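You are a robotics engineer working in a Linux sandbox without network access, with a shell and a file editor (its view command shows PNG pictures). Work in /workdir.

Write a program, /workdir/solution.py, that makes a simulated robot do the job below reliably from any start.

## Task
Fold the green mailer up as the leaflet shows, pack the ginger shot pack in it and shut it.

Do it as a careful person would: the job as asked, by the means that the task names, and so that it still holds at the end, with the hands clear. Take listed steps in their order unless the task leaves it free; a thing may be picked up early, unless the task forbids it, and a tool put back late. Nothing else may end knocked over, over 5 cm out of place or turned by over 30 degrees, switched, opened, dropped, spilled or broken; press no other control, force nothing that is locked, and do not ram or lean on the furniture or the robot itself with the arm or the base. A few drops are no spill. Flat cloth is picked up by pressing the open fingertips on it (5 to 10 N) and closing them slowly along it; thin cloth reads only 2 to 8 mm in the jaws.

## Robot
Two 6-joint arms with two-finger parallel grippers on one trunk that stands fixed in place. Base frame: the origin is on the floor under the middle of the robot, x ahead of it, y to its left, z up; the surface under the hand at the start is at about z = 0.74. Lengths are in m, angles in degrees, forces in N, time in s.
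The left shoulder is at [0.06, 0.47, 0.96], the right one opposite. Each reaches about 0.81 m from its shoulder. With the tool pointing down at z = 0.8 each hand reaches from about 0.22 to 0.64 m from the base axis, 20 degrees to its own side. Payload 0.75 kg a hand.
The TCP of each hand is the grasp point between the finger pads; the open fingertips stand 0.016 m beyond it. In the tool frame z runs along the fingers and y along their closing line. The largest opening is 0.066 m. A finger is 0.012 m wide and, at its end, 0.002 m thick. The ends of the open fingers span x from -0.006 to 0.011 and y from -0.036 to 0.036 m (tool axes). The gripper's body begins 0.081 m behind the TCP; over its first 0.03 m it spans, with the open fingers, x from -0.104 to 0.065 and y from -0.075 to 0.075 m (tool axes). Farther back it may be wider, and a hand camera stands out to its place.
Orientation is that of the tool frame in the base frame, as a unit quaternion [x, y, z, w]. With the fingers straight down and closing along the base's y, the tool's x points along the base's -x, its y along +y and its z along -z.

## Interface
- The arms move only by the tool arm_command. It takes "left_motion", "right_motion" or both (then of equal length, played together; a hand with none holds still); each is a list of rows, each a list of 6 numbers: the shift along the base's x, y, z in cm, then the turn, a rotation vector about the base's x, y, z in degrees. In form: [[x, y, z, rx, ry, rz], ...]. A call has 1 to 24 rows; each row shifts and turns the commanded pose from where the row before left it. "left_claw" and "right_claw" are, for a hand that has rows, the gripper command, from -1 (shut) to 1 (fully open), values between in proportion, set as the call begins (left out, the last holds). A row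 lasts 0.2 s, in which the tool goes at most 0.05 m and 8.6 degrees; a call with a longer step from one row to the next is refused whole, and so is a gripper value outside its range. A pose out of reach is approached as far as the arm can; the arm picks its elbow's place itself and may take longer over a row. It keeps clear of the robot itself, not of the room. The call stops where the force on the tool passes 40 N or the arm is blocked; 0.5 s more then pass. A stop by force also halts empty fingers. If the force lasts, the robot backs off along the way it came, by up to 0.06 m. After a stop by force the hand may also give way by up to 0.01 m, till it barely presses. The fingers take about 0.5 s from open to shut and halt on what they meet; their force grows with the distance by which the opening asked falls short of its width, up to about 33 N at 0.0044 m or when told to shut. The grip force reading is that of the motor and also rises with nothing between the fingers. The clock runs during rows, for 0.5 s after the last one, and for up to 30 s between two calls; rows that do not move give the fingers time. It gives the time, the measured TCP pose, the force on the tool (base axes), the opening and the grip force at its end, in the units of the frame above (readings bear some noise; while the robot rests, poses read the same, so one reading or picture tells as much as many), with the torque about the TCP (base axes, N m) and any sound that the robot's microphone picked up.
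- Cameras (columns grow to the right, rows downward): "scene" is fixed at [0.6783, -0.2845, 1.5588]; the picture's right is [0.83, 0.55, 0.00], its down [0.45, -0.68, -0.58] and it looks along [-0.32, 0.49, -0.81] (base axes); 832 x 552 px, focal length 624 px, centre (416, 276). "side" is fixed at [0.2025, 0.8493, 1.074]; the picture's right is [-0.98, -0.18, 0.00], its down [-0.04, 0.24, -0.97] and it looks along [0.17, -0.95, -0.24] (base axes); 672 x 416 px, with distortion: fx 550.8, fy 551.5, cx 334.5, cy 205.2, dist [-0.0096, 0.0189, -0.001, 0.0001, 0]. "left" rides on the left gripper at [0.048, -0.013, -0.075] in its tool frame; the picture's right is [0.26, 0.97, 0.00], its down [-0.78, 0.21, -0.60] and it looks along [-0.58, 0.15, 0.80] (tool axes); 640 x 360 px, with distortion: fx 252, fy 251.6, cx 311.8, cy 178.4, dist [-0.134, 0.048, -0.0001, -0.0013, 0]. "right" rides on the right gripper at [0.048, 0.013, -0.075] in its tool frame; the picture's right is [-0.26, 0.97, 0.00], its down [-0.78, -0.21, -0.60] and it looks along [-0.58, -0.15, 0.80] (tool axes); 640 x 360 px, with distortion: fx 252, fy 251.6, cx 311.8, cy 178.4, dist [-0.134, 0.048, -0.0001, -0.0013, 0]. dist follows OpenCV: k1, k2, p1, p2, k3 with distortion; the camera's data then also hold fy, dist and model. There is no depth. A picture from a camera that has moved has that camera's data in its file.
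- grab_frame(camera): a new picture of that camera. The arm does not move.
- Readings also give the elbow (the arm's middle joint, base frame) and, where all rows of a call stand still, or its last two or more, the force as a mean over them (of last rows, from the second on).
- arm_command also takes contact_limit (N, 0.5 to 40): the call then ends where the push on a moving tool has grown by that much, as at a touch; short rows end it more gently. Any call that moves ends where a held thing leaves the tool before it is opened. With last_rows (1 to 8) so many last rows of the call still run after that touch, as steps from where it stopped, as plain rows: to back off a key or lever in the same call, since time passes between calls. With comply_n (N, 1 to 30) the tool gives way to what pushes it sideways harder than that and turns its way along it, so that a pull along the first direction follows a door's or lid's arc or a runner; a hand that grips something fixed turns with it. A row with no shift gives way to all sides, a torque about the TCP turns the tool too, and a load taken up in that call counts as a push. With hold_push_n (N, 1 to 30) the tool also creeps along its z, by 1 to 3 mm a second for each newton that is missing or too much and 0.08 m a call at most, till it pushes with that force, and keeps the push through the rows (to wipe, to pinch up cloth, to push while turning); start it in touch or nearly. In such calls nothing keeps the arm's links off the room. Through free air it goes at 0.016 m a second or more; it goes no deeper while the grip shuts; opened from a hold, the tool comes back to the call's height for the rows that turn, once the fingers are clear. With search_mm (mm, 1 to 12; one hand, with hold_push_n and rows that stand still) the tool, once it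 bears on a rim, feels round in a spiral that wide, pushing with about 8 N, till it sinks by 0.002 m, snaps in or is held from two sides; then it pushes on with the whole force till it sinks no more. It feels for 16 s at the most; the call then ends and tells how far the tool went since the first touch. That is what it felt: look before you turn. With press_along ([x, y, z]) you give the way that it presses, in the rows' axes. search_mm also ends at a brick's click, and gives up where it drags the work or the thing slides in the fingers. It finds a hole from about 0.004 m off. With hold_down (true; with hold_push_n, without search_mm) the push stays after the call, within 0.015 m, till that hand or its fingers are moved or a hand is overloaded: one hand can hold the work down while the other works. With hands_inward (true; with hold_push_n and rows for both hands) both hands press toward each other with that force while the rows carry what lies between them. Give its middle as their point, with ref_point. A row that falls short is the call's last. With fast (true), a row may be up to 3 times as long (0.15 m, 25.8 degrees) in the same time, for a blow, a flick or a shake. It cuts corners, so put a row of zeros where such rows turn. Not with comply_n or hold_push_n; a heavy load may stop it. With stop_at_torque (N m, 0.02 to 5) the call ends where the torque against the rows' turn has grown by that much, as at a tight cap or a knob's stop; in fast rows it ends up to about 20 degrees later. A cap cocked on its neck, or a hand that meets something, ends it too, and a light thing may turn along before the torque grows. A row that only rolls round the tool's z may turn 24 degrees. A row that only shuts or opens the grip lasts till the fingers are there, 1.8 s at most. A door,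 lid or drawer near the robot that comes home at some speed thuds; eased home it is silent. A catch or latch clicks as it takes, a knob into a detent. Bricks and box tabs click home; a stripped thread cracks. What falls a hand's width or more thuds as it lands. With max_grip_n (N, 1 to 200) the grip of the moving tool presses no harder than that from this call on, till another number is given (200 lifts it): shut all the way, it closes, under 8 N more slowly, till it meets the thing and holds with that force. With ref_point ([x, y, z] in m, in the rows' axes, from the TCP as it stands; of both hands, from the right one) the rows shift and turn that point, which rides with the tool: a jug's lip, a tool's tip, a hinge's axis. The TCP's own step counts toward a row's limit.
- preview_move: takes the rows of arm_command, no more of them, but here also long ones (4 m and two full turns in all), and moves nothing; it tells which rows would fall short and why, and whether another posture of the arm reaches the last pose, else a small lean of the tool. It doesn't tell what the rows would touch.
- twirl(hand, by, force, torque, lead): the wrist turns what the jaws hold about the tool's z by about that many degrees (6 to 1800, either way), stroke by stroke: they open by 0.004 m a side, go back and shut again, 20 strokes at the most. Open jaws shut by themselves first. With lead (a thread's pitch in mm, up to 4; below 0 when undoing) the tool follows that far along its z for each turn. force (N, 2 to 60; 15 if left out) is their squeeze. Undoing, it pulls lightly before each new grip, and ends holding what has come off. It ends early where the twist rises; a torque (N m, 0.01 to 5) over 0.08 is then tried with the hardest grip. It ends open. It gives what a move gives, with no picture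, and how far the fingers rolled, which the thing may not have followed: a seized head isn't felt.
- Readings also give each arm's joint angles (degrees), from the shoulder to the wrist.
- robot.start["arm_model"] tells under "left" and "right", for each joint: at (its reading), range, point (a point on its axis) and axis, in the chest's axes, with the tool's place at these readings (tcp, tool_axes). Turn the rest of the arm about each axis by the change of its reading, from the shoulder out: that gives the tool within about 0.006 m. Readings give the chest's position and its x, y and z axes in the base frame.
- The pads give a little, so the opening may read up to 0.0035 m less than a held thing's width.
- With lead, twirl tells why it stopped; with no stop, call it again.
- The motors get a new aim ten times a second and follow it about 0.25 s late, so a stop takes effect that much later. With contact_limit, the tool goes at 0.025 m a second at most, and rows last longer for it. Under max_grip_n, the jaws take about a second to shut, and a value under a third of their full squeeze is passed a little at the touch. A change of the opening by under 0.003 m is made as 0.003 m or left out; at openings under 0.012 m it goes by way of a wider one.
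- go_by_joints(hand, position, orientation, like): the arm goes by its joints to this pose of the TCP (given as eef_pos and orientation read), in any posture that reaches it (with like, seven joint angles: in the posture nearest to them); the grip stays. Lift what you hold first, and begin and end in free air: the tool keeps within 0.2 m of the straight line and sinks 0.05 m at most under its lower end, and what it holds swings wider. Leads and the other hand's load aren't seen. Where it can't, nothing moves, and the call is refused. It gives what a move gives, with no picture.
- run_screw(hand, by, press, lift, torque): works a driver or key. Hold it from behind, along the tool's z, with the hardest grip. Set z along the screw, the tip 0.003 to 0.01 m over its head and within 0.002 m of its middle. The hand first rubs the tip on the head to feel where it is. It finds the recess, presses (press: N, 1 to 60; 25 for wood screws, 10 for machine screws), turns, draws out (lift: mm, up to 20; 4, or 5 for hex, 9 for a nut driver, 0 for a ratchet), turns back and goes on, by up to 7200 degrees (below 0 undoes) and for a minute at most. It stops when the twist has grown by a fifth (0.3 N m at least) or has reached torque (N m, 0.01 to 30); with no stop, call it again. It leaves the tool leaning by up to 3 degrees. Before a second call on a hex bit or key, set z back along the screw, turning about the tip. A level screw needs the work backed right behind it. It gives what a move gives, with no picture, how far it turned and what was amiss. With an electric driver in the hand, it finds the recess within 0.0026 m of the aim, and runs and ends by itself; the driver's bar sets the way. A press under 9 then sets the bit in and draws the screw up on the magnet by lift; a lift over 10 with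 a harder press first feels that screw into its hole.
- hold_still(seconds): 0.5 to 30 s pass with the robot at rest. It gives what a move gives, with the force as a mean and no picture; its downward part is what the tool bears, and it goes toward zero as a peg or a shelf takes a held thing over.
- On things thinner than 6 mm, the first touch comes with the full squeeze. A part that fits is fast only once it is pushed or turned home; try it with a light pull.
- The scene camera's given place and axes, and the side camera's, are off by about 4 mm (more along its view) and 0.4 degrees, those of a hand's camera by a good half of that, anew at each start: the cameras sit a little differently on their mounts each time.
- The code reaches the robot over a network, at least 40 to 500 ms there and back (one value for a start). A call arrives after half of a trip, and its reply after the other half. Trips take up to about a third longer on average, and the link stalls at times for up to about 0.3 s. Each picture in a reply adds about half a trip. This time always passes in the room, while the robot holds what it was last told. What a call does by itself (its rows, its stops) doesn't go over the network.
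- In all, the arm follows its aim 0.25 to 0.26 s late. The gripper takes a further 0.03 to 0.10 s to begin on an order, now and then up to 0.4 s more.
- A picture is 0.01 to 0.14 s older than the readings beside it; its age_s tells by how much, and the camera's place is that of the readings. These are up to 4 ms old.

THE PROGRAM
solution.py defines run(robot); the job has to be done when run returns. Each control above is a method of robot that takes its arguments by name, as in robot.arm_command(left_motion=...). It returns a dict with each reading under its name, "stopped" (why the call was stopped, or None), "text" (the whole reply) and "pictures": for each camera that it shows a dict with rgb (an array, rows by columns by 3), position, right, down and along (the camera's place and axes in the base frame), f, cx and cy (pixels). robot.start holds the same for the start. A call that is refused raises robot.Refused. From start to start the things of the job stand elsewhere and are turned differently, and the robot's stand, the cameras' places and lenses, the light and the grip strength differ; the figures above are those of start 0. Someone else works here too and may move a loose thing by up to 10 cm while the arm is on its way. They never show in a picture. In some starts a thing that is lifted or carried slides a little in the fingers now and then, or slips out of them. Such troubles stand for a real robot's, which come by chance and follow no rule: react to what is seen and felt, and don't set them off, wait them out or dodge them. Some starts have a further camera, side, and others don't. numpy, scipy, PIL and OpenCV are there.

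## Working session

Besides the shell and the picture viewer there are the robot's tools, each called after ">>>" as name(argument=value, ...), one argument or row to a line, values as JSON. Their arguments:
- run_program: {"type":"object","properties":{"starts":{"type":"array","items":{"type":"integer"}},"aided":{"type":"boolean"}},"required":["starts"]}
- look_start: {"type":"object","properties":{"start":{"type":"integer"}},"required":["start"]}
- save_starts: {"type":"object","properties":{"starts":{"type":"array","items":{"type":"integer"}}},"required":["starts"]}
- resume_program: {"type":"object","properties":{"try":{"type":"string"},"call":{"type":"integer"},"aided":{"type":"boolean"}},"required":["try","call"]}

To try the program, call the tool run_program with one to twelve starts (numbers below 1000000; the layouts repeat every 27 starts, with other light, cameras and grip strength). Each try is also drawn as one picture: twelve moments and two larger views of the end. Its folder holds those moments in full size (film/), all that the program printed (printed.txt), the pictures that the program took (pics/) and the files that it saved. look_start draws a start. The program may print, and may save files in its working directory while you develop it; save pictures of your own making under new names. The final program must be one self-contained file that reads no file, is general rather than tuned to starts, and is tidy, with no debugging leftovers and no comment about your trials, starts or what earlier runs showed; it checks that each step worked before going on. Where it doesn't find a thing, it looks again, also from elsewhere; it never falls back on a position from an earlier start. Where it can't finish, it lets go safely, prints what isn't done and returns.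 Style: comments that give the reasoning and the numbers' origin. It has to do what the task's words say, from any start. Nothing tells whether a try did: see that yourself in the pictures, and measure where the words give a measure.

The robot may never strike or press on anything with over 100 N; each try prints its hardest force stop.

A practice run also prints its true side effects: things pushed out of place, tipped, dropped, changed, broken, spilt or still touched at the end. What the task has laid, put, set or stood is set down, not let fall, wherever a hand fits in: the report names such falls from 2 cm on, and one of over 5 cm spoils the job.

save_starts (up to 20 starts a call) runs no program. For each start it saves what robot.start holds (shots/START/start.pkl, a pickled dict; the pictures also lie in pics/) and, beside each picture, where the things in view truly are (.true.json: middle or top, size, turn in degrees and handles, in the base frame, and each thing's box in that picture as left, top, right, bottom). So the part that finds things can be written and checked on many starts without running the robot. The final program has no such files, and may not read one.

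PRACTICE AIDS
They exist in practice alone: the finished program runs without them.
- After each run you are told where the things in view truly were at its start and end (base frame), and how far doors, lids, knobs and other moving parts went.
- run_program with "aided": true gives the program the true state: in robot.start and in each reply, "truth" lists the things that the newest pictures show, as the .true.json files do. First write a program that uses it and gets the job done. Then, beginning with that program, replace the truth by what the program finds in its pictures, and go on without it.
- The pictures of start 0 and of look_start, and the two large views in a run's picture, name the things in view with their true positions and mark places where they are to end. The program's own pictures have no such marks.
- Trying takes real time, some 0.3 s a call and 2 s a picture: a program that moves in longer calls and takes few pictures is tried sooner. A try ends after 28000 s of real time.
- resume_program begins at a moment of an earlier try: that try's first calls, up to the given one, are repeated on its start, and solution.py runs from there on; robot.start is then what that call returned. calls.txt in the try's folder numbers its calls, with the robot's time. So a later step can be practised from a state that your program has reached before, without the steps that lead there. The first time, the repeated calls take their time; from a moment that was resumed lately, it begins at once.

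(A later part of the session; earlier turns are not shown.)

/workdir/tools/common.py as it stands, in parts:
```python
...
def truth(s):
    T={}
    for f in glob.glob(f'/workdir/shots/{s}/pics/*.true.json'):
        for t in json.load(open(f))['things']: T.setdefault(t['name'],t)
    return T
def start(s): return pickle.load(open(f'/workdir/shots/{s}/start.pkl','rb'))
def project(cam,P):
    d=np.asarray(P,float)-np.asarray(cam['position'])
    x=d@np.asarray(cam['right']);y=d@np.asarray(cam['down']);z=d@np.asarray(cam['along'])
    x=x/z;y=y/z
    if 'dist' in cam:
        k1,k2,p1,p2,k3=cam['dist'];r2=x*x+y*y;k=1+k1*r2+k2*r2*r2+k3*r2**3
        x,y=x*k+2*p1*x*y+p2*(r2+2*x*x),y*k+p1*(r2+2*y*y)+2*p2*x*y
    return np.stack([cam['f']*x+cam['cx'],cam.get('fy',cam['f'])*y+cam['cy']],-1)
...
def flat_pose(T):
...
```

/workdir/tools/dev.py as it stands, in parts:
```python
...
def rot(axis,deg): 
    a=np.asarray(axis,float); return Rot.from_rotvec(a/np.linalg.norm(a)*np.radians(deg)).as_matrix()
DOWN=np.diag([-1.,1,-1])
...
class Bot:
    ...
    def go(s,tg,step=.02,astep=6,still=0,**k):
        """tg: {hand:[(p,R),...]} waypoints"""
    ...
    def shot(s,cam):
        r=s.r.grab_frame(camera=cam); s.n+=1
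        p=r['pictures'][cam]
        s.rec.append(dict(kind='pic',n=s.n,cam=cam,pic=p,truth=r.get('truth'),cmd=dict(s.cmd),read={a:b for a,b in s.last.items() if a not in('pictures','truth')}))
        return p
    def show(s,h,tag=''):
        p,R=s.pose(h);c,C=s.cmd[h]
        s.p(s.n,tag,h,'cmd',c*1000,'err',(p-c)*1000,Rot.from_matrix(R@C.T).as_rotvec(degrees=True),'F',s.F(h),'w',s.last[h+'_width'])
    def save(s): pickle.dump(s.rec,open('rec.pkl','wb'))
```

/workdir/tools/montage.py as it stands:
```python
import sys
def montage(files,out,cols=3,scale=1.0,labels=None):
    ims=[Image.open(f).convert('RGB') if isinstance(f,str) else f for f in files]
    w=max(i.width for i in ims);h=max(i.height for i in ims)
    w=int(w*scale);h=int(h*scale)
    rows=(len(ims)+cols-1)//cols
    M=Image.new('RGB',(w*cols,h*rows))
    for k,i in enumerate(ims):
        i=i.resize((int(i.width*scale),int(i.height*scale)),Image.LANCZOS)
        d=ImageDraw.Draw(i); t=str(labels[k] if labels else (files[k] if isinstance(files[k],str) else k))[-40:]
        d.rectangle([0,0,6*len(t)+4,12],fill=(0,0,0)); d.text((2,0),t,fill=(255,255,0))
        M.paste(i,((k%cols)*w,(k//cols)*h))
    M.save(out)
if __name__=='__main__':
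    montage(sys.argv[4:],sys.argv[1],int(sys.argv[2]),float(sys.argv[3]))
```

```bash
cd /workdir; cat runs/004_start26/log.txt; ls runs/004_start26/pics | grep png | tr '\n' ' '; python3 tools/montage.py view/a.png 3 1 $(ls runs/004_start26/pics/0[3-9]*_right.png | head -15)
```

```text
1  left cmd [360. 150. 920.] err [-2.6  2.2  9.6] [-0.6 -0.5 -0. ] F [ 0.7 -0.6  1.5] w 0.066
1  right cmd [ 360. -200.  950.] err [-0.3 -2.2  2.2] [-0.1  0.   0.2] F [1.6 1.2 1.6] w 0.066
2  left cmd [363. 150. 920.] err [-3.8  4.1  6.6] [-0.3 -0.1  0.2] F [-1.9  2.3 -0.9] w 0.066
3  left cmd [366. 150. 920.] err [-4.   4.3  5.5] [-0.3 -0.1  0.2] F [-2.4  3.  -0.6] w 0.066
4  left cmd [369. 150. 920.] err [-4.   3.9  4.6] [-0.3 -0.1  0.2] F [-3.6  3.2 -0.5] w 0.066
5  left cmd [372. 150. 920.] err [-3.4  3.5  3.7] [-0.5 -0.2  0.2] F [-4.1  3.   0.8] w 0.066
6  left cmd [375. 150. 920.] err [-3.6  2.8  3.8] [-0.6 -0.3  0.2] F [-3.3  2.6 -0.5] w 0.066
7  left cmd [372. 150. 920.] err [-0.9  2.5  3.8] [-0.5 -0.3  0.1] F [-0.3 -0.5  0.1] w 0.066
8  left cmd [369. 150. 920.] err [-0.7  2.9  1.8] [-0.2 -0.   0.1] F [ 0.8 -1.2  1.6] w 0.066
9  left cmd [366. 150. 920.] err [-1.   3.1 -1.1] [0.  0.3 0.1] F [ 2.  -3.2  0.6] w 0.066
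10  left cmd [363. 150. 920.] err [-1.4  3.1 -3.7] [0.3 0.6 0.1] F [ 3.  -2.8  0.6] w 0.066
11  left cmd [360. 150. 920.] err [-1.5  3.7 -5.9] [0.6 0.9 0.1] F [ 2.7 -3.5 -0.6] w 0.066
12  left cmd [360. 153. 920.] err [-2.7  2.  -7.8] [0.8 1.  0.1] F [ 3.6 -3.7  0.1] w 0.066
13  left cmd [360. 156. 920.] err [-3.3  1.5 -7.4] [0.8 1.  0.1] F [ 3.  -4.2 -0.1] w 0.066
14  left cmd [360. 159. 920.] err [-2.6  1.7 -7.9] [0.8 1.  0.1] F [ 2.8 -3.1 -0.4] w 0.066
15  left cmd [360. 162. 920.] err [-3.3  1.5 -7.5] [0.8 1.  0.1] F [ 3.  -3.9  0.1] w 0.066
16  left cmd [360. 165. 920.] err [-3.   1.8 -6.9] [0.8 1.  0.1] F [ 3.  -3.3 -0.5] w 0.066
17  left cmd [360. 162. 920.] err [-3.   4.8 -6.8] [0.7 1.  0.2] F [ 0.4 -0.2 -1.6] w 0.066
18  left cmd [360. 159. 920.] err [-3.1  5.5 -5.3] [0.5 0.8 0.1] F [-0.2  0.4 -1.7] w 0.066
19  left cmd [360. 156. 920.] err [-2.4  5.4 -2.8] [0.2 0.6 0.1] F [-1.5  1.7 -2.1] w 0.066
20  left cmd [360. 153. 920.] err [-3.   4.3  0.1] [-0.2  0.2  0.1] F [-1.2  2.7 -1.5] w 0.066
21  left cmd [360. 150. 920.] err [-3.   3.9  3.3] [-0.5 -0.1  0.1] F [-2.8  3.3 -1.2] w 0.066
22  left cmd [360. 150. 923.] err [-2.5  3.3  2.2] [-0.3 -0.   0.1] F [-2.3  2.3 -1. ] w 0.066
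23  left cmd [360. 150. 926.] err [-2.3  2.9  1.2] [-0.3 -0.   0.1] F [-3.3  2.8 -0.7] w 0.066
24  left cmd [360. 150. 929.] err [-2.5  3.4 -0.7] [-0.1  0.2  0.1] F [-2.4  2.6 -0.2] w 0.066
25  left cmd [360. 150. 932.] err [-2.7  3.4 -2. ] [0.  0.3 0.1] F [-1.7  2.2 -1.4] w 0.066
26  left cmd [360. 150. 935.] err [-3.   3.4 -3.5] [0.2 0.6 0.1] F [-1.4  0.8 -1.4] w 0.066
27  left cmd [360. 150. 932.] err [-3.   3.3 -0.3] [0.1 0.5 0.1] F [ 1.3 -0.1 -0.1] w 0.066
28  left cmd [360. 150. 929.] err [-1.8  2.5  2.6] [-0.2  0.2  0.1] F [ 1.2 -1.8  1.5] w 0.066
29  left cmd [360. 150. 926.] err [-1.8  2.   3.9] [-0.3 -0.   0.1] F [ 0.6 -1.6  1.5] w 0.066
30  left cmd [360. 150. 923.] err [-1.4  1.9  5.2] [-0.5 -0.2  0.1] F [ 1.7 -1.4  1.7] w 0.066
31  left cmd [360. 150. 920.] err [-1.5  1.8  6.6] [-0.6 -0.3  0.2] F [0.1 0.  1.2] w 0.066
32  right cmd [360. -80. 900.] err [-3.4 -1.9  1.3] [0.  0.9 0.5] F [-3.4 -1.9  0.8] w 0.066
34  left cmd [360. 150. 920.] err [-1.5  2.5  5.2] [-0.3 -0.4 -0.1] F [-1.   1.2  0.3] w 0.066
37  left cmd [360. 150. 920.] err [-3.   1.7  4.9] [-0.6  0.5  0. ] F [-2.6  2.3 -0.7] w 0.066
40  left cmd [360. 150. 920.] err [-2.7  2.8  5. ] [-0.3  1.4  0.4] F [-3.5  3.1 -0.5] w 0.066
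43  left cmd [360. 150. 920.] err [-2.5  2.7  4.5] [0.6 1.8 0.3] F [-1.9  2.5 -0.1] w 0.066
46  left cmd [360. 150. 920.] err [-2.2  3.7  4.3] [1.5 1.3 0.6] F [-1.3  1.7 -0.1] w 0.066
51  left cmd [360. 150. 920.] err [-4.9  0.3  3.8] [ 2.1 -2.1 90.4] F [-1.8  2.  -0.3] w 0.066
54  left cmd [360. 150. 920.] err [-5.3  0.1  4.6] [ 3.2 -0.5 90.3] F [-2.7  3.4 -0.3] w 0.066
58  left cmd [360. 150. 920.] err [-4.2  0.   4.2] [ 2.9 -0.8 90.7] F [-0.4  0.4  0.4] w 0.0
61  left cmd [360. 150. 920.] err [-4.   0.   1.6] [ 2.7 -1.6 91.2] F [ 1.7 -1.1  1.2] w 0.0
66  left cmd [360. 150. 920.] err [-5.8  0.3 -3.6] [ 2.5  2.  90.3] F [ 2.6 -2.7  0.4] w 0.0
69  left cmd [360. 150. 920.] err [-5.2  0.2 -8. ] [ 1.5  2.  90.6] F [ 3.2 -3.7 -0.5] w 0.0
72  left cmd [360. 150. 920.] err [-4.5  0.6 -8.1] [ 0.6  0.4 90.5] F [ 3.3 -3.6 -0.4] w 0.0
75  left cmd [360. 150. 920.] err [-4.8  1.7 -6.7] [ 0.7 -1.3 90.8] F [-0.1  0.6 -1.7] w 0.0
78  left cmd [360. 150. 920.] err [-5.9  0.6 -1.2] [ 1.3 -2.2 90.3] F [-1.5  2.1 -1. ] w 0.0
000_left.png 000_right.png 000_scene.png 000_side.png 040_scene.png 042_right.png 043_side.png 046_right.png 047_side.png 049_right.png 050_side.png 053_right.png 054_side.png 056_right.png 057_side.png 062_right.png 063_side.png 066_right.png 067_side.png 068_left.png 070_right.png 071_side.png 074_right.png 075_side.png 080_right.png 081_side.png 084_right.png 085_side.png 087_right.png 088_side.png 091_right.png 092_side.png 094_right.png 095_side.png 096_left.png 
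```

View /workdir/view/a.png

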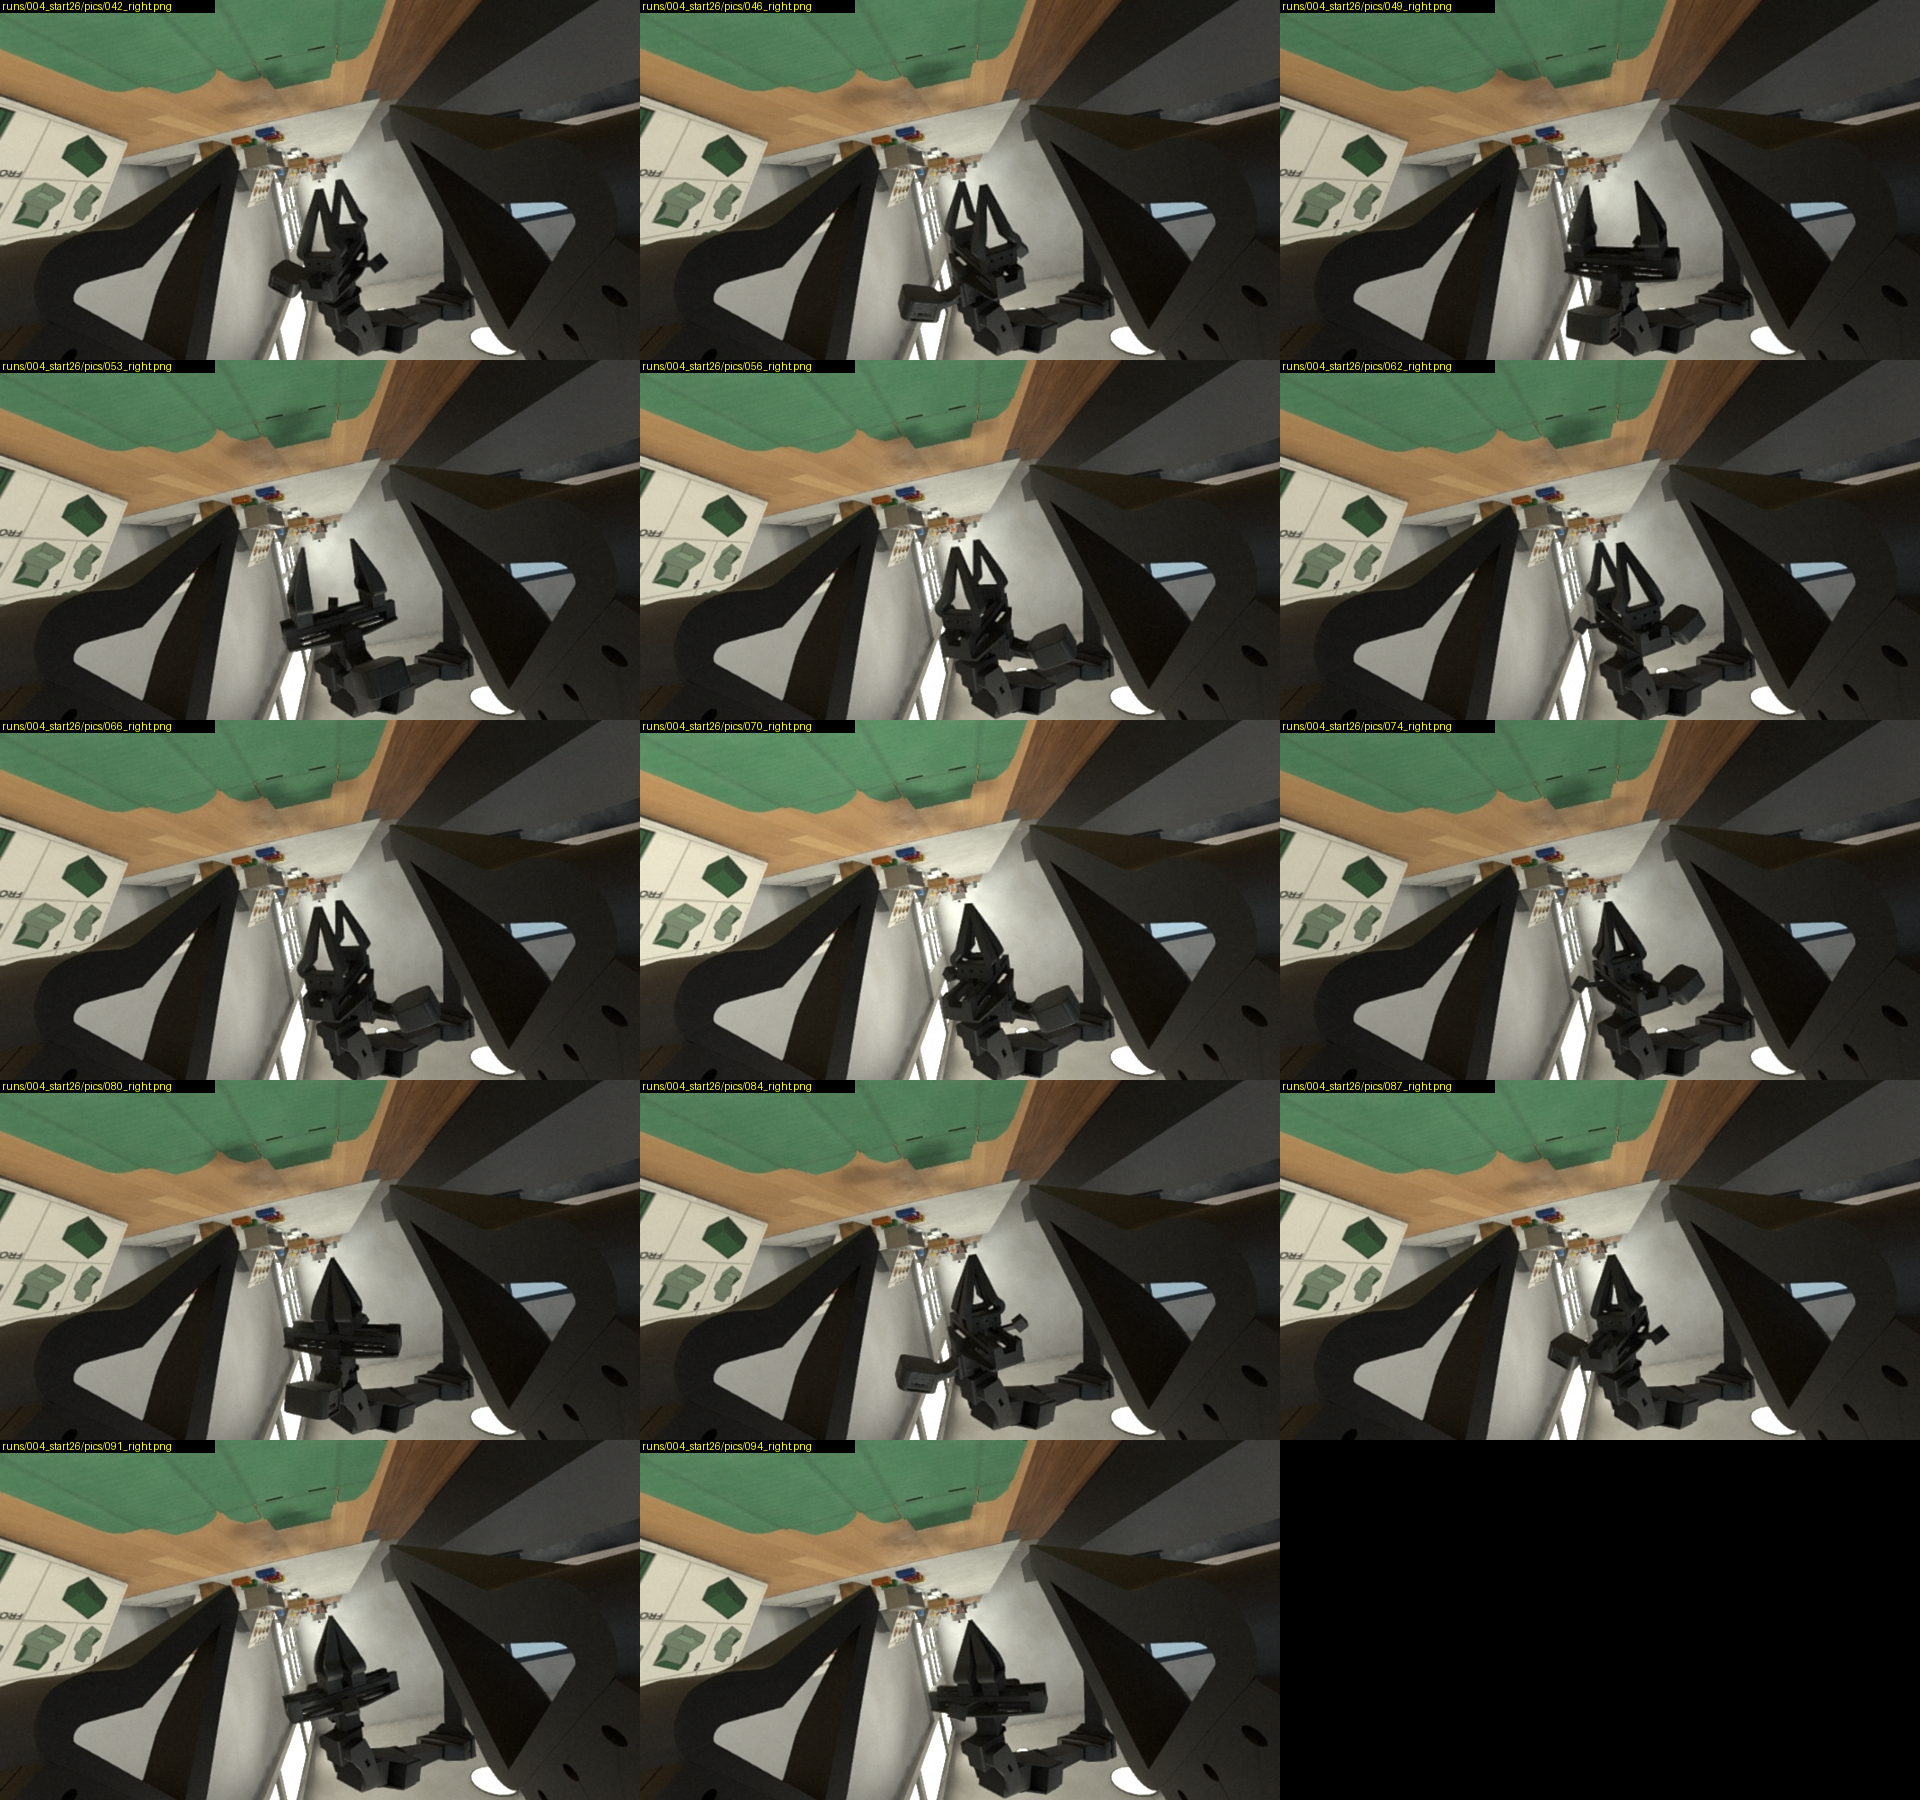

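```bash
cd /workdir; cat > tools/kin.py <<'E'
import numpy as np
from scipy.spatial.transform import Rotation as Rot
J=[0,1,3,4,5,6]
def rodr(a,t):
    K=np.array([[0,-a[2],a[1]],[a[2],0,-a[0]],[-a[1],a[0],0]]);return np.eye(3)+np.sin(t)*K+(1-np.cos(t))*K@K
class Kin:
    def __init__(s,start,h):
        m=start['arm_model'][h];c=np.array(start['chest position']);A=np.array(start['chest axes']).T
        s.q0=np.radians(np.array(m['at'])[J]);s.pt=np.array(m['point'])[J]@A.T+c;s.ax=np.array(m['axis'])[J]@A.T
        s.ax/=np.linalg.norm(s.ax,axis=1)[:,None]
        s.p0=A@np.array(m['tcp'])+c;s.R0=Rot.from_matrix(A@np.array(m['tool_axes']).T).as_matrix();s.lim=np.radians(np.array(m['range'])[J])
    def fk(s,q,full=False):
        R=np.eye(3);t=np.zeros(3);P=[];A=[]
        for i in range(6):
            P.append(R@s.pt[i]+t);A.append(R@s.ax[i])
            Ri=rodr(s.ax[i],q[i]-s.q0[i]);t=R@(s.pt[i]-Ri@s.pt[i])+t;R=R@Ri
        p=R@s.p0+t;Rt=R@s.R0
        if full:
            P=np.array(P);A=np.array(A);return p,Rt,np.vstack([np.cross(A,p-P).T,A.T]),P
        return p,Rt
    def ik(s,p,R,q=None,it=30):
        q=np.array(s.q0 if q is None else q)
        for i in range(it):
            a,B,Jm,_=s.fk(q,True);e=np.r_[p-a,Rot.from_matrix(R@B.T).as_rotvec()]
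            if np.abs(e).max()<1e-6: break
            d=np.linalg.solve(Jm.T@Jm+1e-5*np.eye(6),Jm.T@e);q=q+d*min(1,.4/np.abs(d).max())
        return q
def qread(r,h): return np.radians(np.array(r[h+'_joint angles'])[J])
def pread(r,h): return np.array(r[h+'_eef_pos']),Rot.from_quat(r[h+'_orientation']).as_matrix()
E
python3 - <<'E'
import sys; sys.path.insert(0,'tools')
from common import *; from kin import *
np.set_printoptions(precision=2,suppress=True,linewidth=200)
rec=pickle.load(open('runs/004_start26/rec.pkl','rb'));st=start(26);K=Kin(st,'left')
print(st['left_eef_pos'],st['left_orientation'],st['left_joint angles'])
prev=None
for r in rec:
    if r['kind']!='move' or r['n']>52: continue
    q=qread(r['read'],'left');p,R=pread(r['read'],'left');a,B,Jm,_=K.fk(q,True)
    qc=K.ik(*r['cmd']['left'],q);qm=K.ik(p,R,q)
    w=np.r_[r['read']['left_contact_force'],r['read']['left_wrist_torque']]
    print(r['n'],(a-p)*1000,'dq',np.degrees(qc-prev) if prev is not None else '','err',np.degrees(qm-qc),'tau',Jm.T@w);prev=qc
print([r['read']['text'][-700:] for r in rec if r['n'] in(50,)])
E
```

```text
[0.2787, 0.0799, 1.0745] [0.001, 1.0, 0.005, -0.003] [60.7, 18.9, 0.0, 61.5, 0.0, 100.2, 60.6]
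1 [-0.16  0.08 -0.63] dq  err [ 0.02 -1.68  0.64  0.06  0.3   0.  ] tau [ 0.2  -0.89 -0.35  0.05  0.26 -0.01]
2 [-0.1  -0.47 -0.17] dq [-0.28  0.37 -0.58 -0.    0.21 -0.28] err [-0.08 -1.63  1.19  0.16  0.12  0.1 ] tau [-0.09  0.53  1.19 -0.07  0.64  0.  ]
3 [ 0.03 -0.44 -0.13] dq [-0.28  0.37 -0.58 -0.    0.21 -0.28] err [-0.08 -1.61  1.39  0.16 -0.11  0.09] tau [-0.14  0.44  1.36 -0.07  0.81 -0.01]
4 [ 0.33 -0.15  0.19] dq [-0.28  0.38 -0.59 -0.    0.21 -0.28] err [-0.05 -1.51  1.42  0.17 -0.24  0.12] tau [0.14 0.36 1.55 0.03 0.93 0.02]
5 [ 0.35 -0.16  0.23] dq [-0.28  0.38 -0.6  -0.    0.22 -0.28] err [-0.07 -1.43  1.49  0.17 -0.55  0.1 ] tau [ 0.37 -0.29  1.15  0.08  0.88 -0.  ]
6 [ 0.42 -0.17  0.02] dq [-0.27  0.38 -0.6  -0.    0.22 -0.27] err [ 0.01 -1.47  1.55  0.17 -0.72  0.18] tau [ 0.26  0.23  1.24  0.08  0.69 -0.02]
7 [-0.08 -0.17  0.02] dq [ 0.27 -0.38  0.6   0.   -0.22  0.27] err [-0.18 -1.04  0.86  0.08 -0.39 -0.09] tau [ 0.26 -0.11 -0.14  0.1  -0.09 -0.01]
8 [-0.21  0.21 -0.46] dq [ 0.28 -0.38  0.6   0.   -0.22  0.28] err [-0.27 -0.68  0.71  0.17 -0.19 -0.21] tau [ 0.13 -0.63 -0.75  0.04 -0.16 -0.01]
9 [ 0.09 -0.21 -0.03] dq [ 0.28 -0.38  0.59  0.   -0.21  0.28] err [-0.3  -0.31  0.7   0.26 -0.16 -0.27] tau [ 0.38 -0.27 -1.14  0.1  -0.59 -0.04]
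10 [-0.08  0.19  0.41] dq [ 0.28 -0.37  0.58  0.   -0.21  0.28] err [-0.23  0.07  0.64  0.19 -0.07 -0.18] tau [-0.1  -0.32 -1.3  -0.06 -0.7   0.  ]
11 [ 0.56 -0.03  0.17] dq [ 0.28 -0.37  0.58  0.   -0.21  0.28] err [-0.31  0.38  0.61  0.29  0.05 -0.3 ] tau [ 0.23  0.2  -1.04  0.07 -0.74 -0.04]
12 [ 0.15  0.37 -0.34] dq [-0.27 -0.39  0.61 -0.   -0.22 -0.27] err [-0.01  0.74  0.45  0.21  0.1   0.03] tau [ 0.01 -0.18 -1.51 -0.05 -0.92 -0.04]
13 [ 0.14 -0.39 -0.13] dq [-0.27 -0.39  0.6  -0.   -0.21 -0.27] err [0.09 0.71 0.42 0.21 0.16 0.13] tau [ 0.31 -0.1  -1.46  0.11 -0.92  0.  ]
14 [ 0.01  0.15 -0.27] dq [-0.27 -0.38  0.59 -0.   -0.21 -0.28] err [0.01 0.81 0.38 0.2  0.11 0.05] tau [ 0.06  0.08 -1.08 -0.02 -0.73  0.  ]
15 [-0.32  0.09 -0.29] dq [-0.28 -0.38  0.59 -0.   -0.2  -0.28] err [0.09 0.72 0.44 0.19 0.14 0.14] tau [ 0.19 -0.16 -1.44  0.12 -0.86  0.05]
16 [-0.21 -0.44 -0.32] dq [-0.28 -0.38  0.58 -0.   -0.2  -0.28] err [0.04 0.68 0.38 0.19 0.23 0.08] tau [ 0.07  0.17 -1.09 -0.   -0.72  0.  ]
17 [-0.16 -0.5   0.32] dq [ 0.28  0.38 -0.58  0.    0.2   0.28] err [-0.28  0.25  1.03  0.27 -0.06 -0.15] tau [-0.05  0.78  0.43 -0.05  0.03 -0.01]
18 [ 0.02 -0.4   0.25] dq [ 0.28  0.38 -0.59  0.    0.2   0.28] err [-0.33 -0.17  1.35  0.27 -0.29 -0.32] tau [-0.05  0.67  0.53 -0.1   0.01 -0.01]
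19 [ 0.14 -0.28  0.17] dq [ 0.27  0.38 -0.59  0.    0.21  0.28] err [-0.38 -0.45  1.26  0.27 -0.25 -0.37] tau [-0.01  0.88  1.16 -0.04  0.33 -0.03]
20 [ 0.31 -0.07  0.2 ] dq [ 0.27  0.39 -0.6   0.    0.21  0.27] err [-0.25 -0.93  1.42  0.35 -0.5  -0.26] tau [-0.45  0.63  1.14 -0.2   0.43  0.02]
21 [-0.17 -0.55 -0.05] dq [ 0.27  0.39 -0.61  0.    0.22  0.27] err [-0.17 -1.35  1.41  0.25 -0.48 -0.14] tau [-0.09  0.54  1.51 -0.05  0.72 -0.  ]
22 [-0.42 -0.22  0.02] dq [ 0.   -0.19 -0.31 -0.    0.5   0.  ] err [-0.17 -1.04  1.15  0.25 -0.37 -0.14] tau [ 0.06  0.41  1.12  0.01  0.51 -0.02]
23 [-0.07 -0.41 -0.27] dq [ 0.   -0.19 -0.31 -0.    0.5   0.  ] err [-0.15 -0.9   1.14  0.25 -0.49 -0.12] tau [ 0.22  0.34  1.38  0.12  0.75 -0.01]
24 [-0.35 -0.4  -0.38] dq [ 0.   -0.18 -0.32 -0.    0.5   0.  ] err [-0.18 -0.67  1.17  0.26 -0.43 -0.15] tau [-0.02  0.07  0.98 -0.03  0.57  0.01]
25 [-0.17 -0.39 -0.1 ] dq [-0.   -0.18 -0.33 -0.    0.51  0.  ] err [-0.16 -0.52  1.19  0.26 -0.44 -0.13] tau [-0.13  0.57  1.1  -0.06  0.43  0.01]
26 [-0.   -0.25 -0.11] dq [-0.   -0.18 -0.33 -0.    0.51  0.  ] err [-0.14 -0.26  1.11  0.27 -0.29 -0.11] tau [ 0.24  0.55  0.75  0.08  0.21 -0.03]
27 [-0.   -0.15 -0.31] dq [-0.    0.18  0.33  0.   -0.51 -0.  ] err [-0.13 -0.54  0.89  0.27  0.05 -0.1 ] tau [-0.36  0.14 -0.14 -0.15 -0.07 -0.02]
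28 [-0.32 -0.28  0.05] dq [-0.    0.18  0.33  0.   -0.51 -0.  ] err [-0.2  -0.72  0.58  0.34  0.13 -0.19] tau [ 0.17 -0.58 -0.92  0.05 -0.29 -0.01]
29 [ 0.05 -0.17  0.26] dq [-0.    0.18  0.32  0.   -0.5  -0.  ] err [-0.12 -0.88  0.57  0.25  0.06 -0.08] tau [ 0.29 -0.55 -0.74  0.12 -0.16  0.  ]
30 [-0.21 -0.21  0.48] dq [-0.    0.19  0.31  0.   -0.5  -0.  ] err [-0.1  -1.06  0.58  0.16 -0.01 -0.04] tau [-0.11 -0.65 -0.98 -0.05 -0.28 -0.01]
31 [ 0.01 -0.24  0.61] dq [-0.    0.19  0.31  0.   -0.5  -0.  ] err [-0.08 -1.25  0.6   0.15  0.    0.1 ] tau [-0.02 -0.41 -0.24 -0.02  0.1  -0.01]
32 [-0.1   0.11 -0.05] dq [ 0.  0. -0. -0.  0.  0.] err [-0.1  -1.21  0.75  0.24 -0.12  0.05] tau [-0.22 -0.75 -0.35 -0.08  0.18  0.01]
34 [-0.13  0.02  0.25] dq [-0.   -0.    0.    0.01 -0.01 19.99] err [-0.04 -1.14  0.71 -0.11 -0.05 -0.08] tau [ 0.14 -0.11  0.34  0.03  0.31 -0.03]
37 [-0.19 -0.14  0.03] dq [  0.01   0.    -0.    -0.03   0.03 -44.98] err [-0.22 -0.97  0.51  0.81  0.36 -0.45] tau [ 0.15 -0.15  1.17  0.08  0.84  0.04]
40 [ 0.2  -0.24  0.11] dq [  0.01  -0.01   0.01  -0.04  -0.   -44.98] err [-0.55 -0.51 -0.2   1.28  1.53 -0.6 ] tau [ 0.08  0.44  1.48  0.01  0.75 -0.02]
43 [0.05 0.01 0.02] dq [  0.    -0.01   0.02  -0.03  -0.03 -44.99] err [-0.39  0.11 -1.06  0.88  2.63 -0.42] tau [-0.23 -0.38 -0.37 -0.13  0.    0.01]
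46 [-0.22 -0.17 -0.3 ] dq [ -0.    -0.01   0.01   0.    -0.04 -45.01] err [-0.09  0.23 -1.21 -0.07  2.98  0.55] tau [-0.32  0.09  0.82 -0.08  0.55  0.02]
49 [-0.37 -0.43 -0.16] dq [  -0.01    0.02   -0.03    0.09    0.02 -143.12] err [ 0.96  0.41 -1.39 -1.73  2.64 81.25] tau [-0.08 -0.15 -0.38 -0.02 -0.09 -0.01]
50 [-0.3  -0.38 -0.01] dq [  0.     0.    -0.     0.     0.01 -11.92] err [ 1.26  0.31 -1.22 -2.21  2.4  93.17] tau [ 0.02 -0.21 -0.39  0.06 -0.12 -0.01]
51 [-0.02 -0.21  0.01] dq [-0.   -0.    0.01 -0.   -0.02 20.  ] err [ 1.28  0.36 -1.29 -1.95  2.92 92.29] tau [ 0.21  0.16  0.64  0.06  0.29 -0.01]
[".0, 0.0, 89.1, -2.1, 72.5, -175.1]\nleft_elbow: [0.166, 0.352, 1.2219]\nleft hand out of reach, approached as far as the arm can: row 1 (row 1: joint 6 at its end (1 is at the shoulder); short by 0.001 m and 6.0 degrees)\nright_eef_pos: [0.3583, -0.0811, 0.9014]\nright_orientation: [0.627, -0.627, -0.333, -0.321]\nright_contact_force: [-1.1, -1.0, 0.3]\nright_wrist_torque: [-0.01, 0.04, 0.02]\nright_width: 0.066\nright_grasp_force: 0.1\nright_joint angles: [36.7, 19.9, 0.0, 113.5, 82.5, 42.2, -117.5]\nright_elbow: [0.1869, -0.375, 1.222]\nleft joints allow a turn about the tool's z of: [0.0, -350.0]\nchest position: [-0.0001, -0.0002, 0.96]\nchest axes: [[1.0, 0.0, 0.0], [0.0, 1.0, 0.0], [0.0, 0.0, 1.0]]"]
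```

```bash
cd /workdir; cat > solution.py <<'E'
import sys; sys.path.insert(0,'/workdir/tools')
from dev import *; from kin import *; from common import flat_pose
def run(robot):
    b=Bot(robot)
    try: main(b)
    finally: b.save()
def main(b):
    P=np.array
    T={t['name']:t for t in b.r.start['truth']};c,th=flat_pose(T);c=np.r_[c,.743]
    rng=np.random.default_rng(1)
    park={'left':(P([.33,.42,1.0]),DOWN),'right':(P([.33,-.36,1.0]),DOWN)}
    b.go(park,step=.03);b.shot('scene');b.shot('side')
    for h in('left','right'):
        K=Kin(b.r.start,h);n=0;q=K.ik(*b.cmd[h])
        while n<22:
            R=rot([0,0,1],rng.uniform(-180,180));R=R@rot([1,0,0],rng.uniform(0,45))@R.T@rot([0,0,1],rng.uniform(-100,100))@DOWN
            p=c+[rng.uniform(-.07,.12),rng.uniform(-.12,.12),rng.uniform(.06,.17)]
            cam=p+R@[.048,0,-.075];al=R@[-.45,0,.89]
            if al[2]>-.6 or (p-R[:,2]*.2)[0]<.25 or (p-R[:,2]*.2)[0]>.55: continue
            hit=cam+al*(c[2]-cam[2])/al[2]
            if np.linalg.norm(hit-c-[.04,0,0])>.1: continue
            q1=K.ik(p,R,q)
            if (q1<K.lim[:,0]+.1).any() or (q1>K.lim[:,1]-.1).any() or abs(q1[3])>1.3 or q1[4]<.4: continue
            qs=[q+(q1-q)*t for t in np.linspace(0,1,7)[1:]]
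            if min(K.fk(x)[0][2] for x in qs)<.79: continue
            b.go({h:[K.fk(x) for x in qs]},step=.03,astep=8,still=2);b.show(h);b.shot(h);q=q1;n+=1
            if n%4==0: b.shot('side')
        q1=K.ik(*park[h]);b.go({h:[K.fk(q+(q1-q)*t) for t in np.linspace(0,1,7)[1:]]},step=.03,astep=8)
E
```

```text
(no output)
```

>>> run_program(
  starts=[26,16],
  aided=true,
)

```text
start 26: the program ran to its end; ended at 199 s after 105 calls; force stops 0; side effects: none; picture: runs/005_start26/film.png
truly, at the start (base frame, m): green mailer middle [0.358, 0.054, 0.741], turned -93.0 degrees; ginger shot pack middle [0.537, -0.212, 0.758], turned 97.0 degrees; green mailer inside top [0.362, 0.054, 0.743], turned -93.0 degrees; kale wad middle [0.481, -0.35, 0.764], turned -85.0 degrees; pineapple cube middle [0.41, -0.375, 0.764], turned -111.0 degrees; green mailer right inner wall middle [0.35, -0.112, 0.741], turned to 0.0 degrees (shut 90.0, open 0.0); green mailer right wall top middle [0.351, -0.085, 0.741], turned to 0.0 degrees (shut 90.0, open 0.0); kale wad middle [0.477, -0.407, 0.764], turned -98.0 degrees; pineapple cube middle [0.405, -0.435, 0.764], turned -97.0 degrees; green mailer right back ear middle [0.428, -0.057, 0.741], turned to 0.0 degrees (shut 90.0, open 0.0); green mailer right outer wall middle [0.353, -0.058, 0.741], turned to 0.0 degrees (shut 90.0, open 0.0); green mailer front wall middle [0.282, 0.058, 0.741], turned to 0.0 degrees (shut 90.0, open 0.0); small chopping board middle [0.445, -0.435, 0.746], turned -90.0 degrees; green mailer left front ear middle [0.288, 0.165, 0.741], turned to -0.0 degrees (shut 90.0, open 0.0); green mailer right lid wing middle [0.506, -0.047, 0.741], turned to 0.0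 degrees (shut 90.0, open 0.0); green mailer right front ear middle [0.278, -0.05, 0.741], turned to -0.0 degrees (shut 90.0, open 0.0)
truly, at the end (base frame, m): green mailer middle [0.358, 0.054, 0.741], turned -93.0 degrees; ginger shot pack middle [0.537, -0.212, 0.758], turned 97.0 degrees; green mailer inside top [0.362, 0.054, 0.743], turned -93.0 degrees; pineapple cube middle [0.41, -0.375, 0.764], turned -111.0 degrees; pineapple cube middle [0.405, -0.435, 0.764], turned -97.0 degrees; kale wad middle [0.481, -0.35, 0.764], turned -85.0 degrees; kale wad middle [0.477, -0.407, 0.764], turned -98.0 degrees; pineapple cube middle [0.413, -0.497, 0.764], turned -95.0 degrees; small chopping board middle [0.445, -0.435, 0.746], turned -90.0 degrees; kale wad middle [0.485, -0.465, 0.764], turned -110.0 degrees; ginger nub middle [0.481, -0.52, 0.763], turned -82.0 degrees; green mailer left inner wall middle [0.366, 0.221, 0.741], turned to 0.0 degrees (shut 90.0, open 0.0); mould lid middle [0.51, 0.519, 0.748], turned -90.0 degrees; green mailer left wall top middle [0.365, 0.194, 0.741], turned to 0.0 degrees (shut 90.0, open 0.0); green mailer right inner wall middle [0.35, -0.112, 0.741], turned to 0.0 degrees (shut 90.0, open 0.0); mould lid middle [0.51, 0.584, 0.748], turned -90.0 degrees
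truly, parts that move: green mailer right inner wall turns from 90 (shut) to 0 (open) degrees: 0 at the start, 0 to 0 on the way, 0 at the end; green mailer right wall top turns from 90 (shut) to 0 (open) degrees: 0 at the start, 0 to 0 on the way, 0 at the end; green mailer right back ear turns from 90 (shut) to 0 (open) degrees: 0 at the start, 0 to 0 on the way, 0 at the end; green mailer right outer wall turns from 90 (shut) to 0 (open) degrees: 0 at the start, 0 to 0 on the way, 0 at the end; green mailer front wall turns from 90 (shut) to 0 (open) degrees: 0 at the start, 0 to 0 on the way, 0 at the end; green mailer left front ear turns from 90 (shut) to 0 (open) degrees: -0 at the start, -0 to -0 on the way, -0 at the end; green mailer right lid wing turns from 90 (shut) to 0 (open) degrees: 0 at the start, 0 to 0 on the way, 0 at the end; green mailer right front ear turns from 90 (shut) to 0 (open) degrees: -0 at the start, -0 to -0 on the way, -0 at the end

start 16: the program ran to its end; ended at 169 s after 104 calls; force stops 0; side effects: none; picture: runs/005_start16/film.png
truly, at the start (base frame, m): green mailer middle [0.362, -0.028, 0.741], turned -96.0 degrees; ginger shot pack middle [0.538, -0.243, 0.758], turned -98.0 degrees; green mailer inside top [0.366, -0.028, 0.743], turned -96.0 degrees; kale wad middle [0.381, -0.35, 0.764], turned -85.0 degrees; green mailer left outer wall middle [0.374, 0.084, 0.741], turned to -0.0 degrees (shut 90.0, open 0.0); green mailer left wall top middle [0.377, 0.112, 0.741], turned to 0.0 degrees (shut 90.0, open 0.0); green mailer right inner wall middle [0.345, -0.193, 0.741], turned to 0.0 degrees (shut 90.0, open 0.0); green mailer left front ear middle [0.299, 0.087, 0.741], turned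 to -0.0 degrees (shut 90.0, open 0.0); green mailer left inner wall middle [0.38, 0.138, 0.741], turned to 0.0 degrees (shut 90.0, open 0.0); green mailer right wall top middle [0.348, -0.167, 0.741], turned to 0.0 degrees (shut 90.0, open 0.0); green mailer right outer wall middle [0.35, -0.139, 0.741], turned to 0.0 degrees (shut 90.0, open 0.0); green mailer right back ear middle [0.426, -0.142, 0.741], turned to 0.0 degrees (shut 90.0, open 0.0); green mailer left back ear middle [0.448, 0.071, 0.741], turned to 0.0 degrees (shut 90.0, open 0.0); pineapple cube middle [0.31, -0.375, 0.764], turned -111.0 degrees; kale wad middle [0.377, -0.407, 0.764], turned -98.0 degrees; green mailer front wall middle [0.286, -0.02, 0.741], turned to 0.0 degrees (shut 90.0, open 0.0)
truly, at the end (base frame, m): green mailer middle [0.362, -0.028, 0.741], turned -96.0 degrees; ginger shot pack middle [0.538, -0.243, 0.758], turned -98.0 degrees; green mailer inside top [0.366, -0.028, 0.743], turned -96.0 degrees; pineapple cube middle [0.31, -0.375, 0.764], turned -111.0 degrees; kale wad middle [0.381, -0.35, 0.764], turned -85.0 degrees; kale wad middle [0.377, -0.407, 0.764], turned -98.0 degrees; pineapple cube middle [0.305, -0.435, 0.764], turned -97.0 degrees; kale wad middle [0.385, -0.465, 0.764], turned -110.0 degrees; small chopping board middle [0.345, -0.435, 0.746], turned -90.0 degrees; pineapple cube middle [0.313, -0.497, 0.764], turned -95.0 degrees; mould lid middle [0.41, 0.519, 0.748], turned -90.0 degrees; ginger nub middle [0.381, -0.52, 0.763], turned -82.0 degrees; green mailer right inner wall middle [0.345, -0.193, 0.741], turned to 0.0 degrees (shut 90.0, open 0.0); mould lid middle [0.41, 0.584, 0.748], turned -90.0 degrees; green mailer right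 wall top middle [0.348, -0.167, 0.741], turned to 0.0 degrees (shut 90.0, open 0.0); lolly stick middle [0.585, 0.517, 0.797], turned -90.0 degrees
truly, parts that move: green mailer left outer wall turns from 90 (shut) to 0 (open) degrees: -0 at the start, -0 to -0 on the way, -0 at the end; green mailer left wall top turns from 90 (shut) to 0 (open) degrees: 0 at the start, 0 to 0 on the way, 0 at the end; green mailer right inner wall turns from 90 (shut) to 0 (open) degrees: 0 at the start, 0 to 0 on the way, 0 at the end; green mailer left front ear turns from 90 (shut) to 0 (open) degrees: -0 at the start, -0 to -0 on the way, -0 at the end; green mailer left inner wall turns from 90 (shut) to 0 (open) degrees: 0 at the start, 0 to 0 on the way, 0 at the end; green mailer right wall top turns from 90 (shut) to 0 (open) degrees: 0 at the start, 0 to 0 on the way, 0 at the end; green mailer right outer wall turns from 90 (shut) to 0 (open) degrees: 0 at the start, 0 to 0 on the way, 0 at the end; green mailer right back ear turns from 90 (shut) to 0 (open) degrees: 0 at the start, 0 to 0 on the way, 0 at the end
```

```bash
cd /workdir; cat > tools/model.py <<'E'
import numpy as np, cv2
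from kin import rodr
def _sym(half): return half+[(x,-y) for x,y in half[::-1]]
PANELS={}  # name: (parent, pivot, axis, outline)  flat coordinates in mm
PANELS['base']=(None,(0,0),(0,0),_sym([(52.5,88.2),(-52.5,88.2)]))
PANELS['front']=('base',(-52.5,0),(0,1),_sym([(-52.5,85),(-100.3,85),(-100.3,10.5),(-92.8,7.5),(-89.8,0.01)]))
PANELS['back']=('base',(52.5,0),(0,-1),_sym([(100.6,85),(52.5,85)]))
PANELS['lid']=('back',(100.6,0),(0,-1),_sym([(202.3,77.2),(100.6,77.2)]))
PANELS['tuck']=('lid',(202.3,0),(0,-1),_sym([(244.2,52),(242.7,60),(238.3,66.5),(232,70.8),(224,72.4),(202.3,72.4)]))
for n,s in(('L',1),('R',-1)):
    m=lambda P,sx=1:[(x*sx,y*s) for x,y in P]
    ear=[(98,85),(96,108.5),(81.7,132.6),(59,132.6),(56,129),(56,85)]
    PANELS['bear'+n]=('back',(0,85*s),(s,0),m(ear))
    PANELS['fear'+n]=('front',(0,85*s),(s,0),m(ear,-1))
    PANELS['outer'+n]=('base',(0,88.2*s),(s,0),m([(53.5,88.2),(53.5,136.2),(-53.5,136.2),(-53.5,88.2)]))
    PANELS['top'+n]=('outer'+n,(0,136.2*s),(s,0),m([(50.3,136.2),(49.8,143.1),(-49.8,143.1),(-50.3,136.2)]))
    PANELS['inner'+n]=('top'+n,(0,143.1*s),(s,0),m([(49.8,143.1),(46.3,187.7),(-46.3,187.7),(-49.8,143.1)]))
    PANELS['wing'+n]=('lid',(0,77.2*s),(s,0),m([(194.7,77.2),(180.9,115.4),(146,115.4),(125.4,104),(112.7,94.6),(105.2,84.5),(102,77.2)]))
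ZH=1.4
def frames(ang):
    F={}
    for k,(par,pv,ax,_) in PANELS.items():
        if par is None: F[k]=(np.eye(3),np.zeros(3));continue
        R0,t0=F[par];R=rodr((*ax,0),np.radians(ang.get(k,0)));c=np.array([*pv,ZH])
        F[k]=(R0@R,R0@(c-R@c)+t0)
    return F
def polys(ang,z=ZH):
    F=frames(ang);return {k:np.c_[np.array(v[3]),np.full(len(v[3]),z)]@F[k][0].T+F[k][1] for k,v in PANELS.items()}
TN={'front':'front wall','back':'back wall','lid':'lid','tuck':'tuck flap'}
for n,w in(('L','left'),('R','right')):
    TN.update({'bear'+n:w+' back ear','fear'+n:w+' front ear','outer'+n:w+' outer wall','top'+n:w+' wall top','inner'+n:w+' inner wall','wing'+n:w+' lid wing'})
def true_angles(things):
    T={t['name']:t for t in things};return {k:T['green mailer '+v]['now'] for k,v in TN.items() if 'green mailer '+v in T}
def draw(img,cam,c,th,ang,project,col=(255,255,0)):
    R=rodr((0,0,1),th)
    for k,P in polys(ang).items():
        P=np.vstack([np.linspace(a,b,6) for a,b in zip(P,np.roll(P,-1,0))])/1000@R.T+np.r_[c[:2],.74]
        d=P-cam['position'];ok=(d@cam['along'])/np.linalg.norm(d,axis=1)>.5
        uv=project(cam,P)
        for i in range(len(P)-1):
            if ok[i] and ok[i+1]: cv2.line(img,tuple((uv[i]*8).astype(int).tolist()),tuple((uv[i+1]*8).astype(int).tolist()),col,1,cv2.LINE_AA,3)
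E
python3 - <<'E'
import sys; sys.path.insert(0,'tools')
from common import *; from kin import *; from model import *; from montage import *
ims=[]
for s in (26,16):
  rec=pickle.load(open(f'runs/005_start{s}/rec.pkl','rb'));c,th=flat_pose(truth(s))
  P=[r for r in rec if r['kind']=='pic' and r['cam'] in('left','right')]
  for r in P[::8]:
    im=r['pic']['rgb'].copy();draw(im,r['pic'],c,th,{},project);ims.append(Image.fromarray(im))
montage(ims,'view/a.png',3,.9)
E
```

```text
(no output)
```

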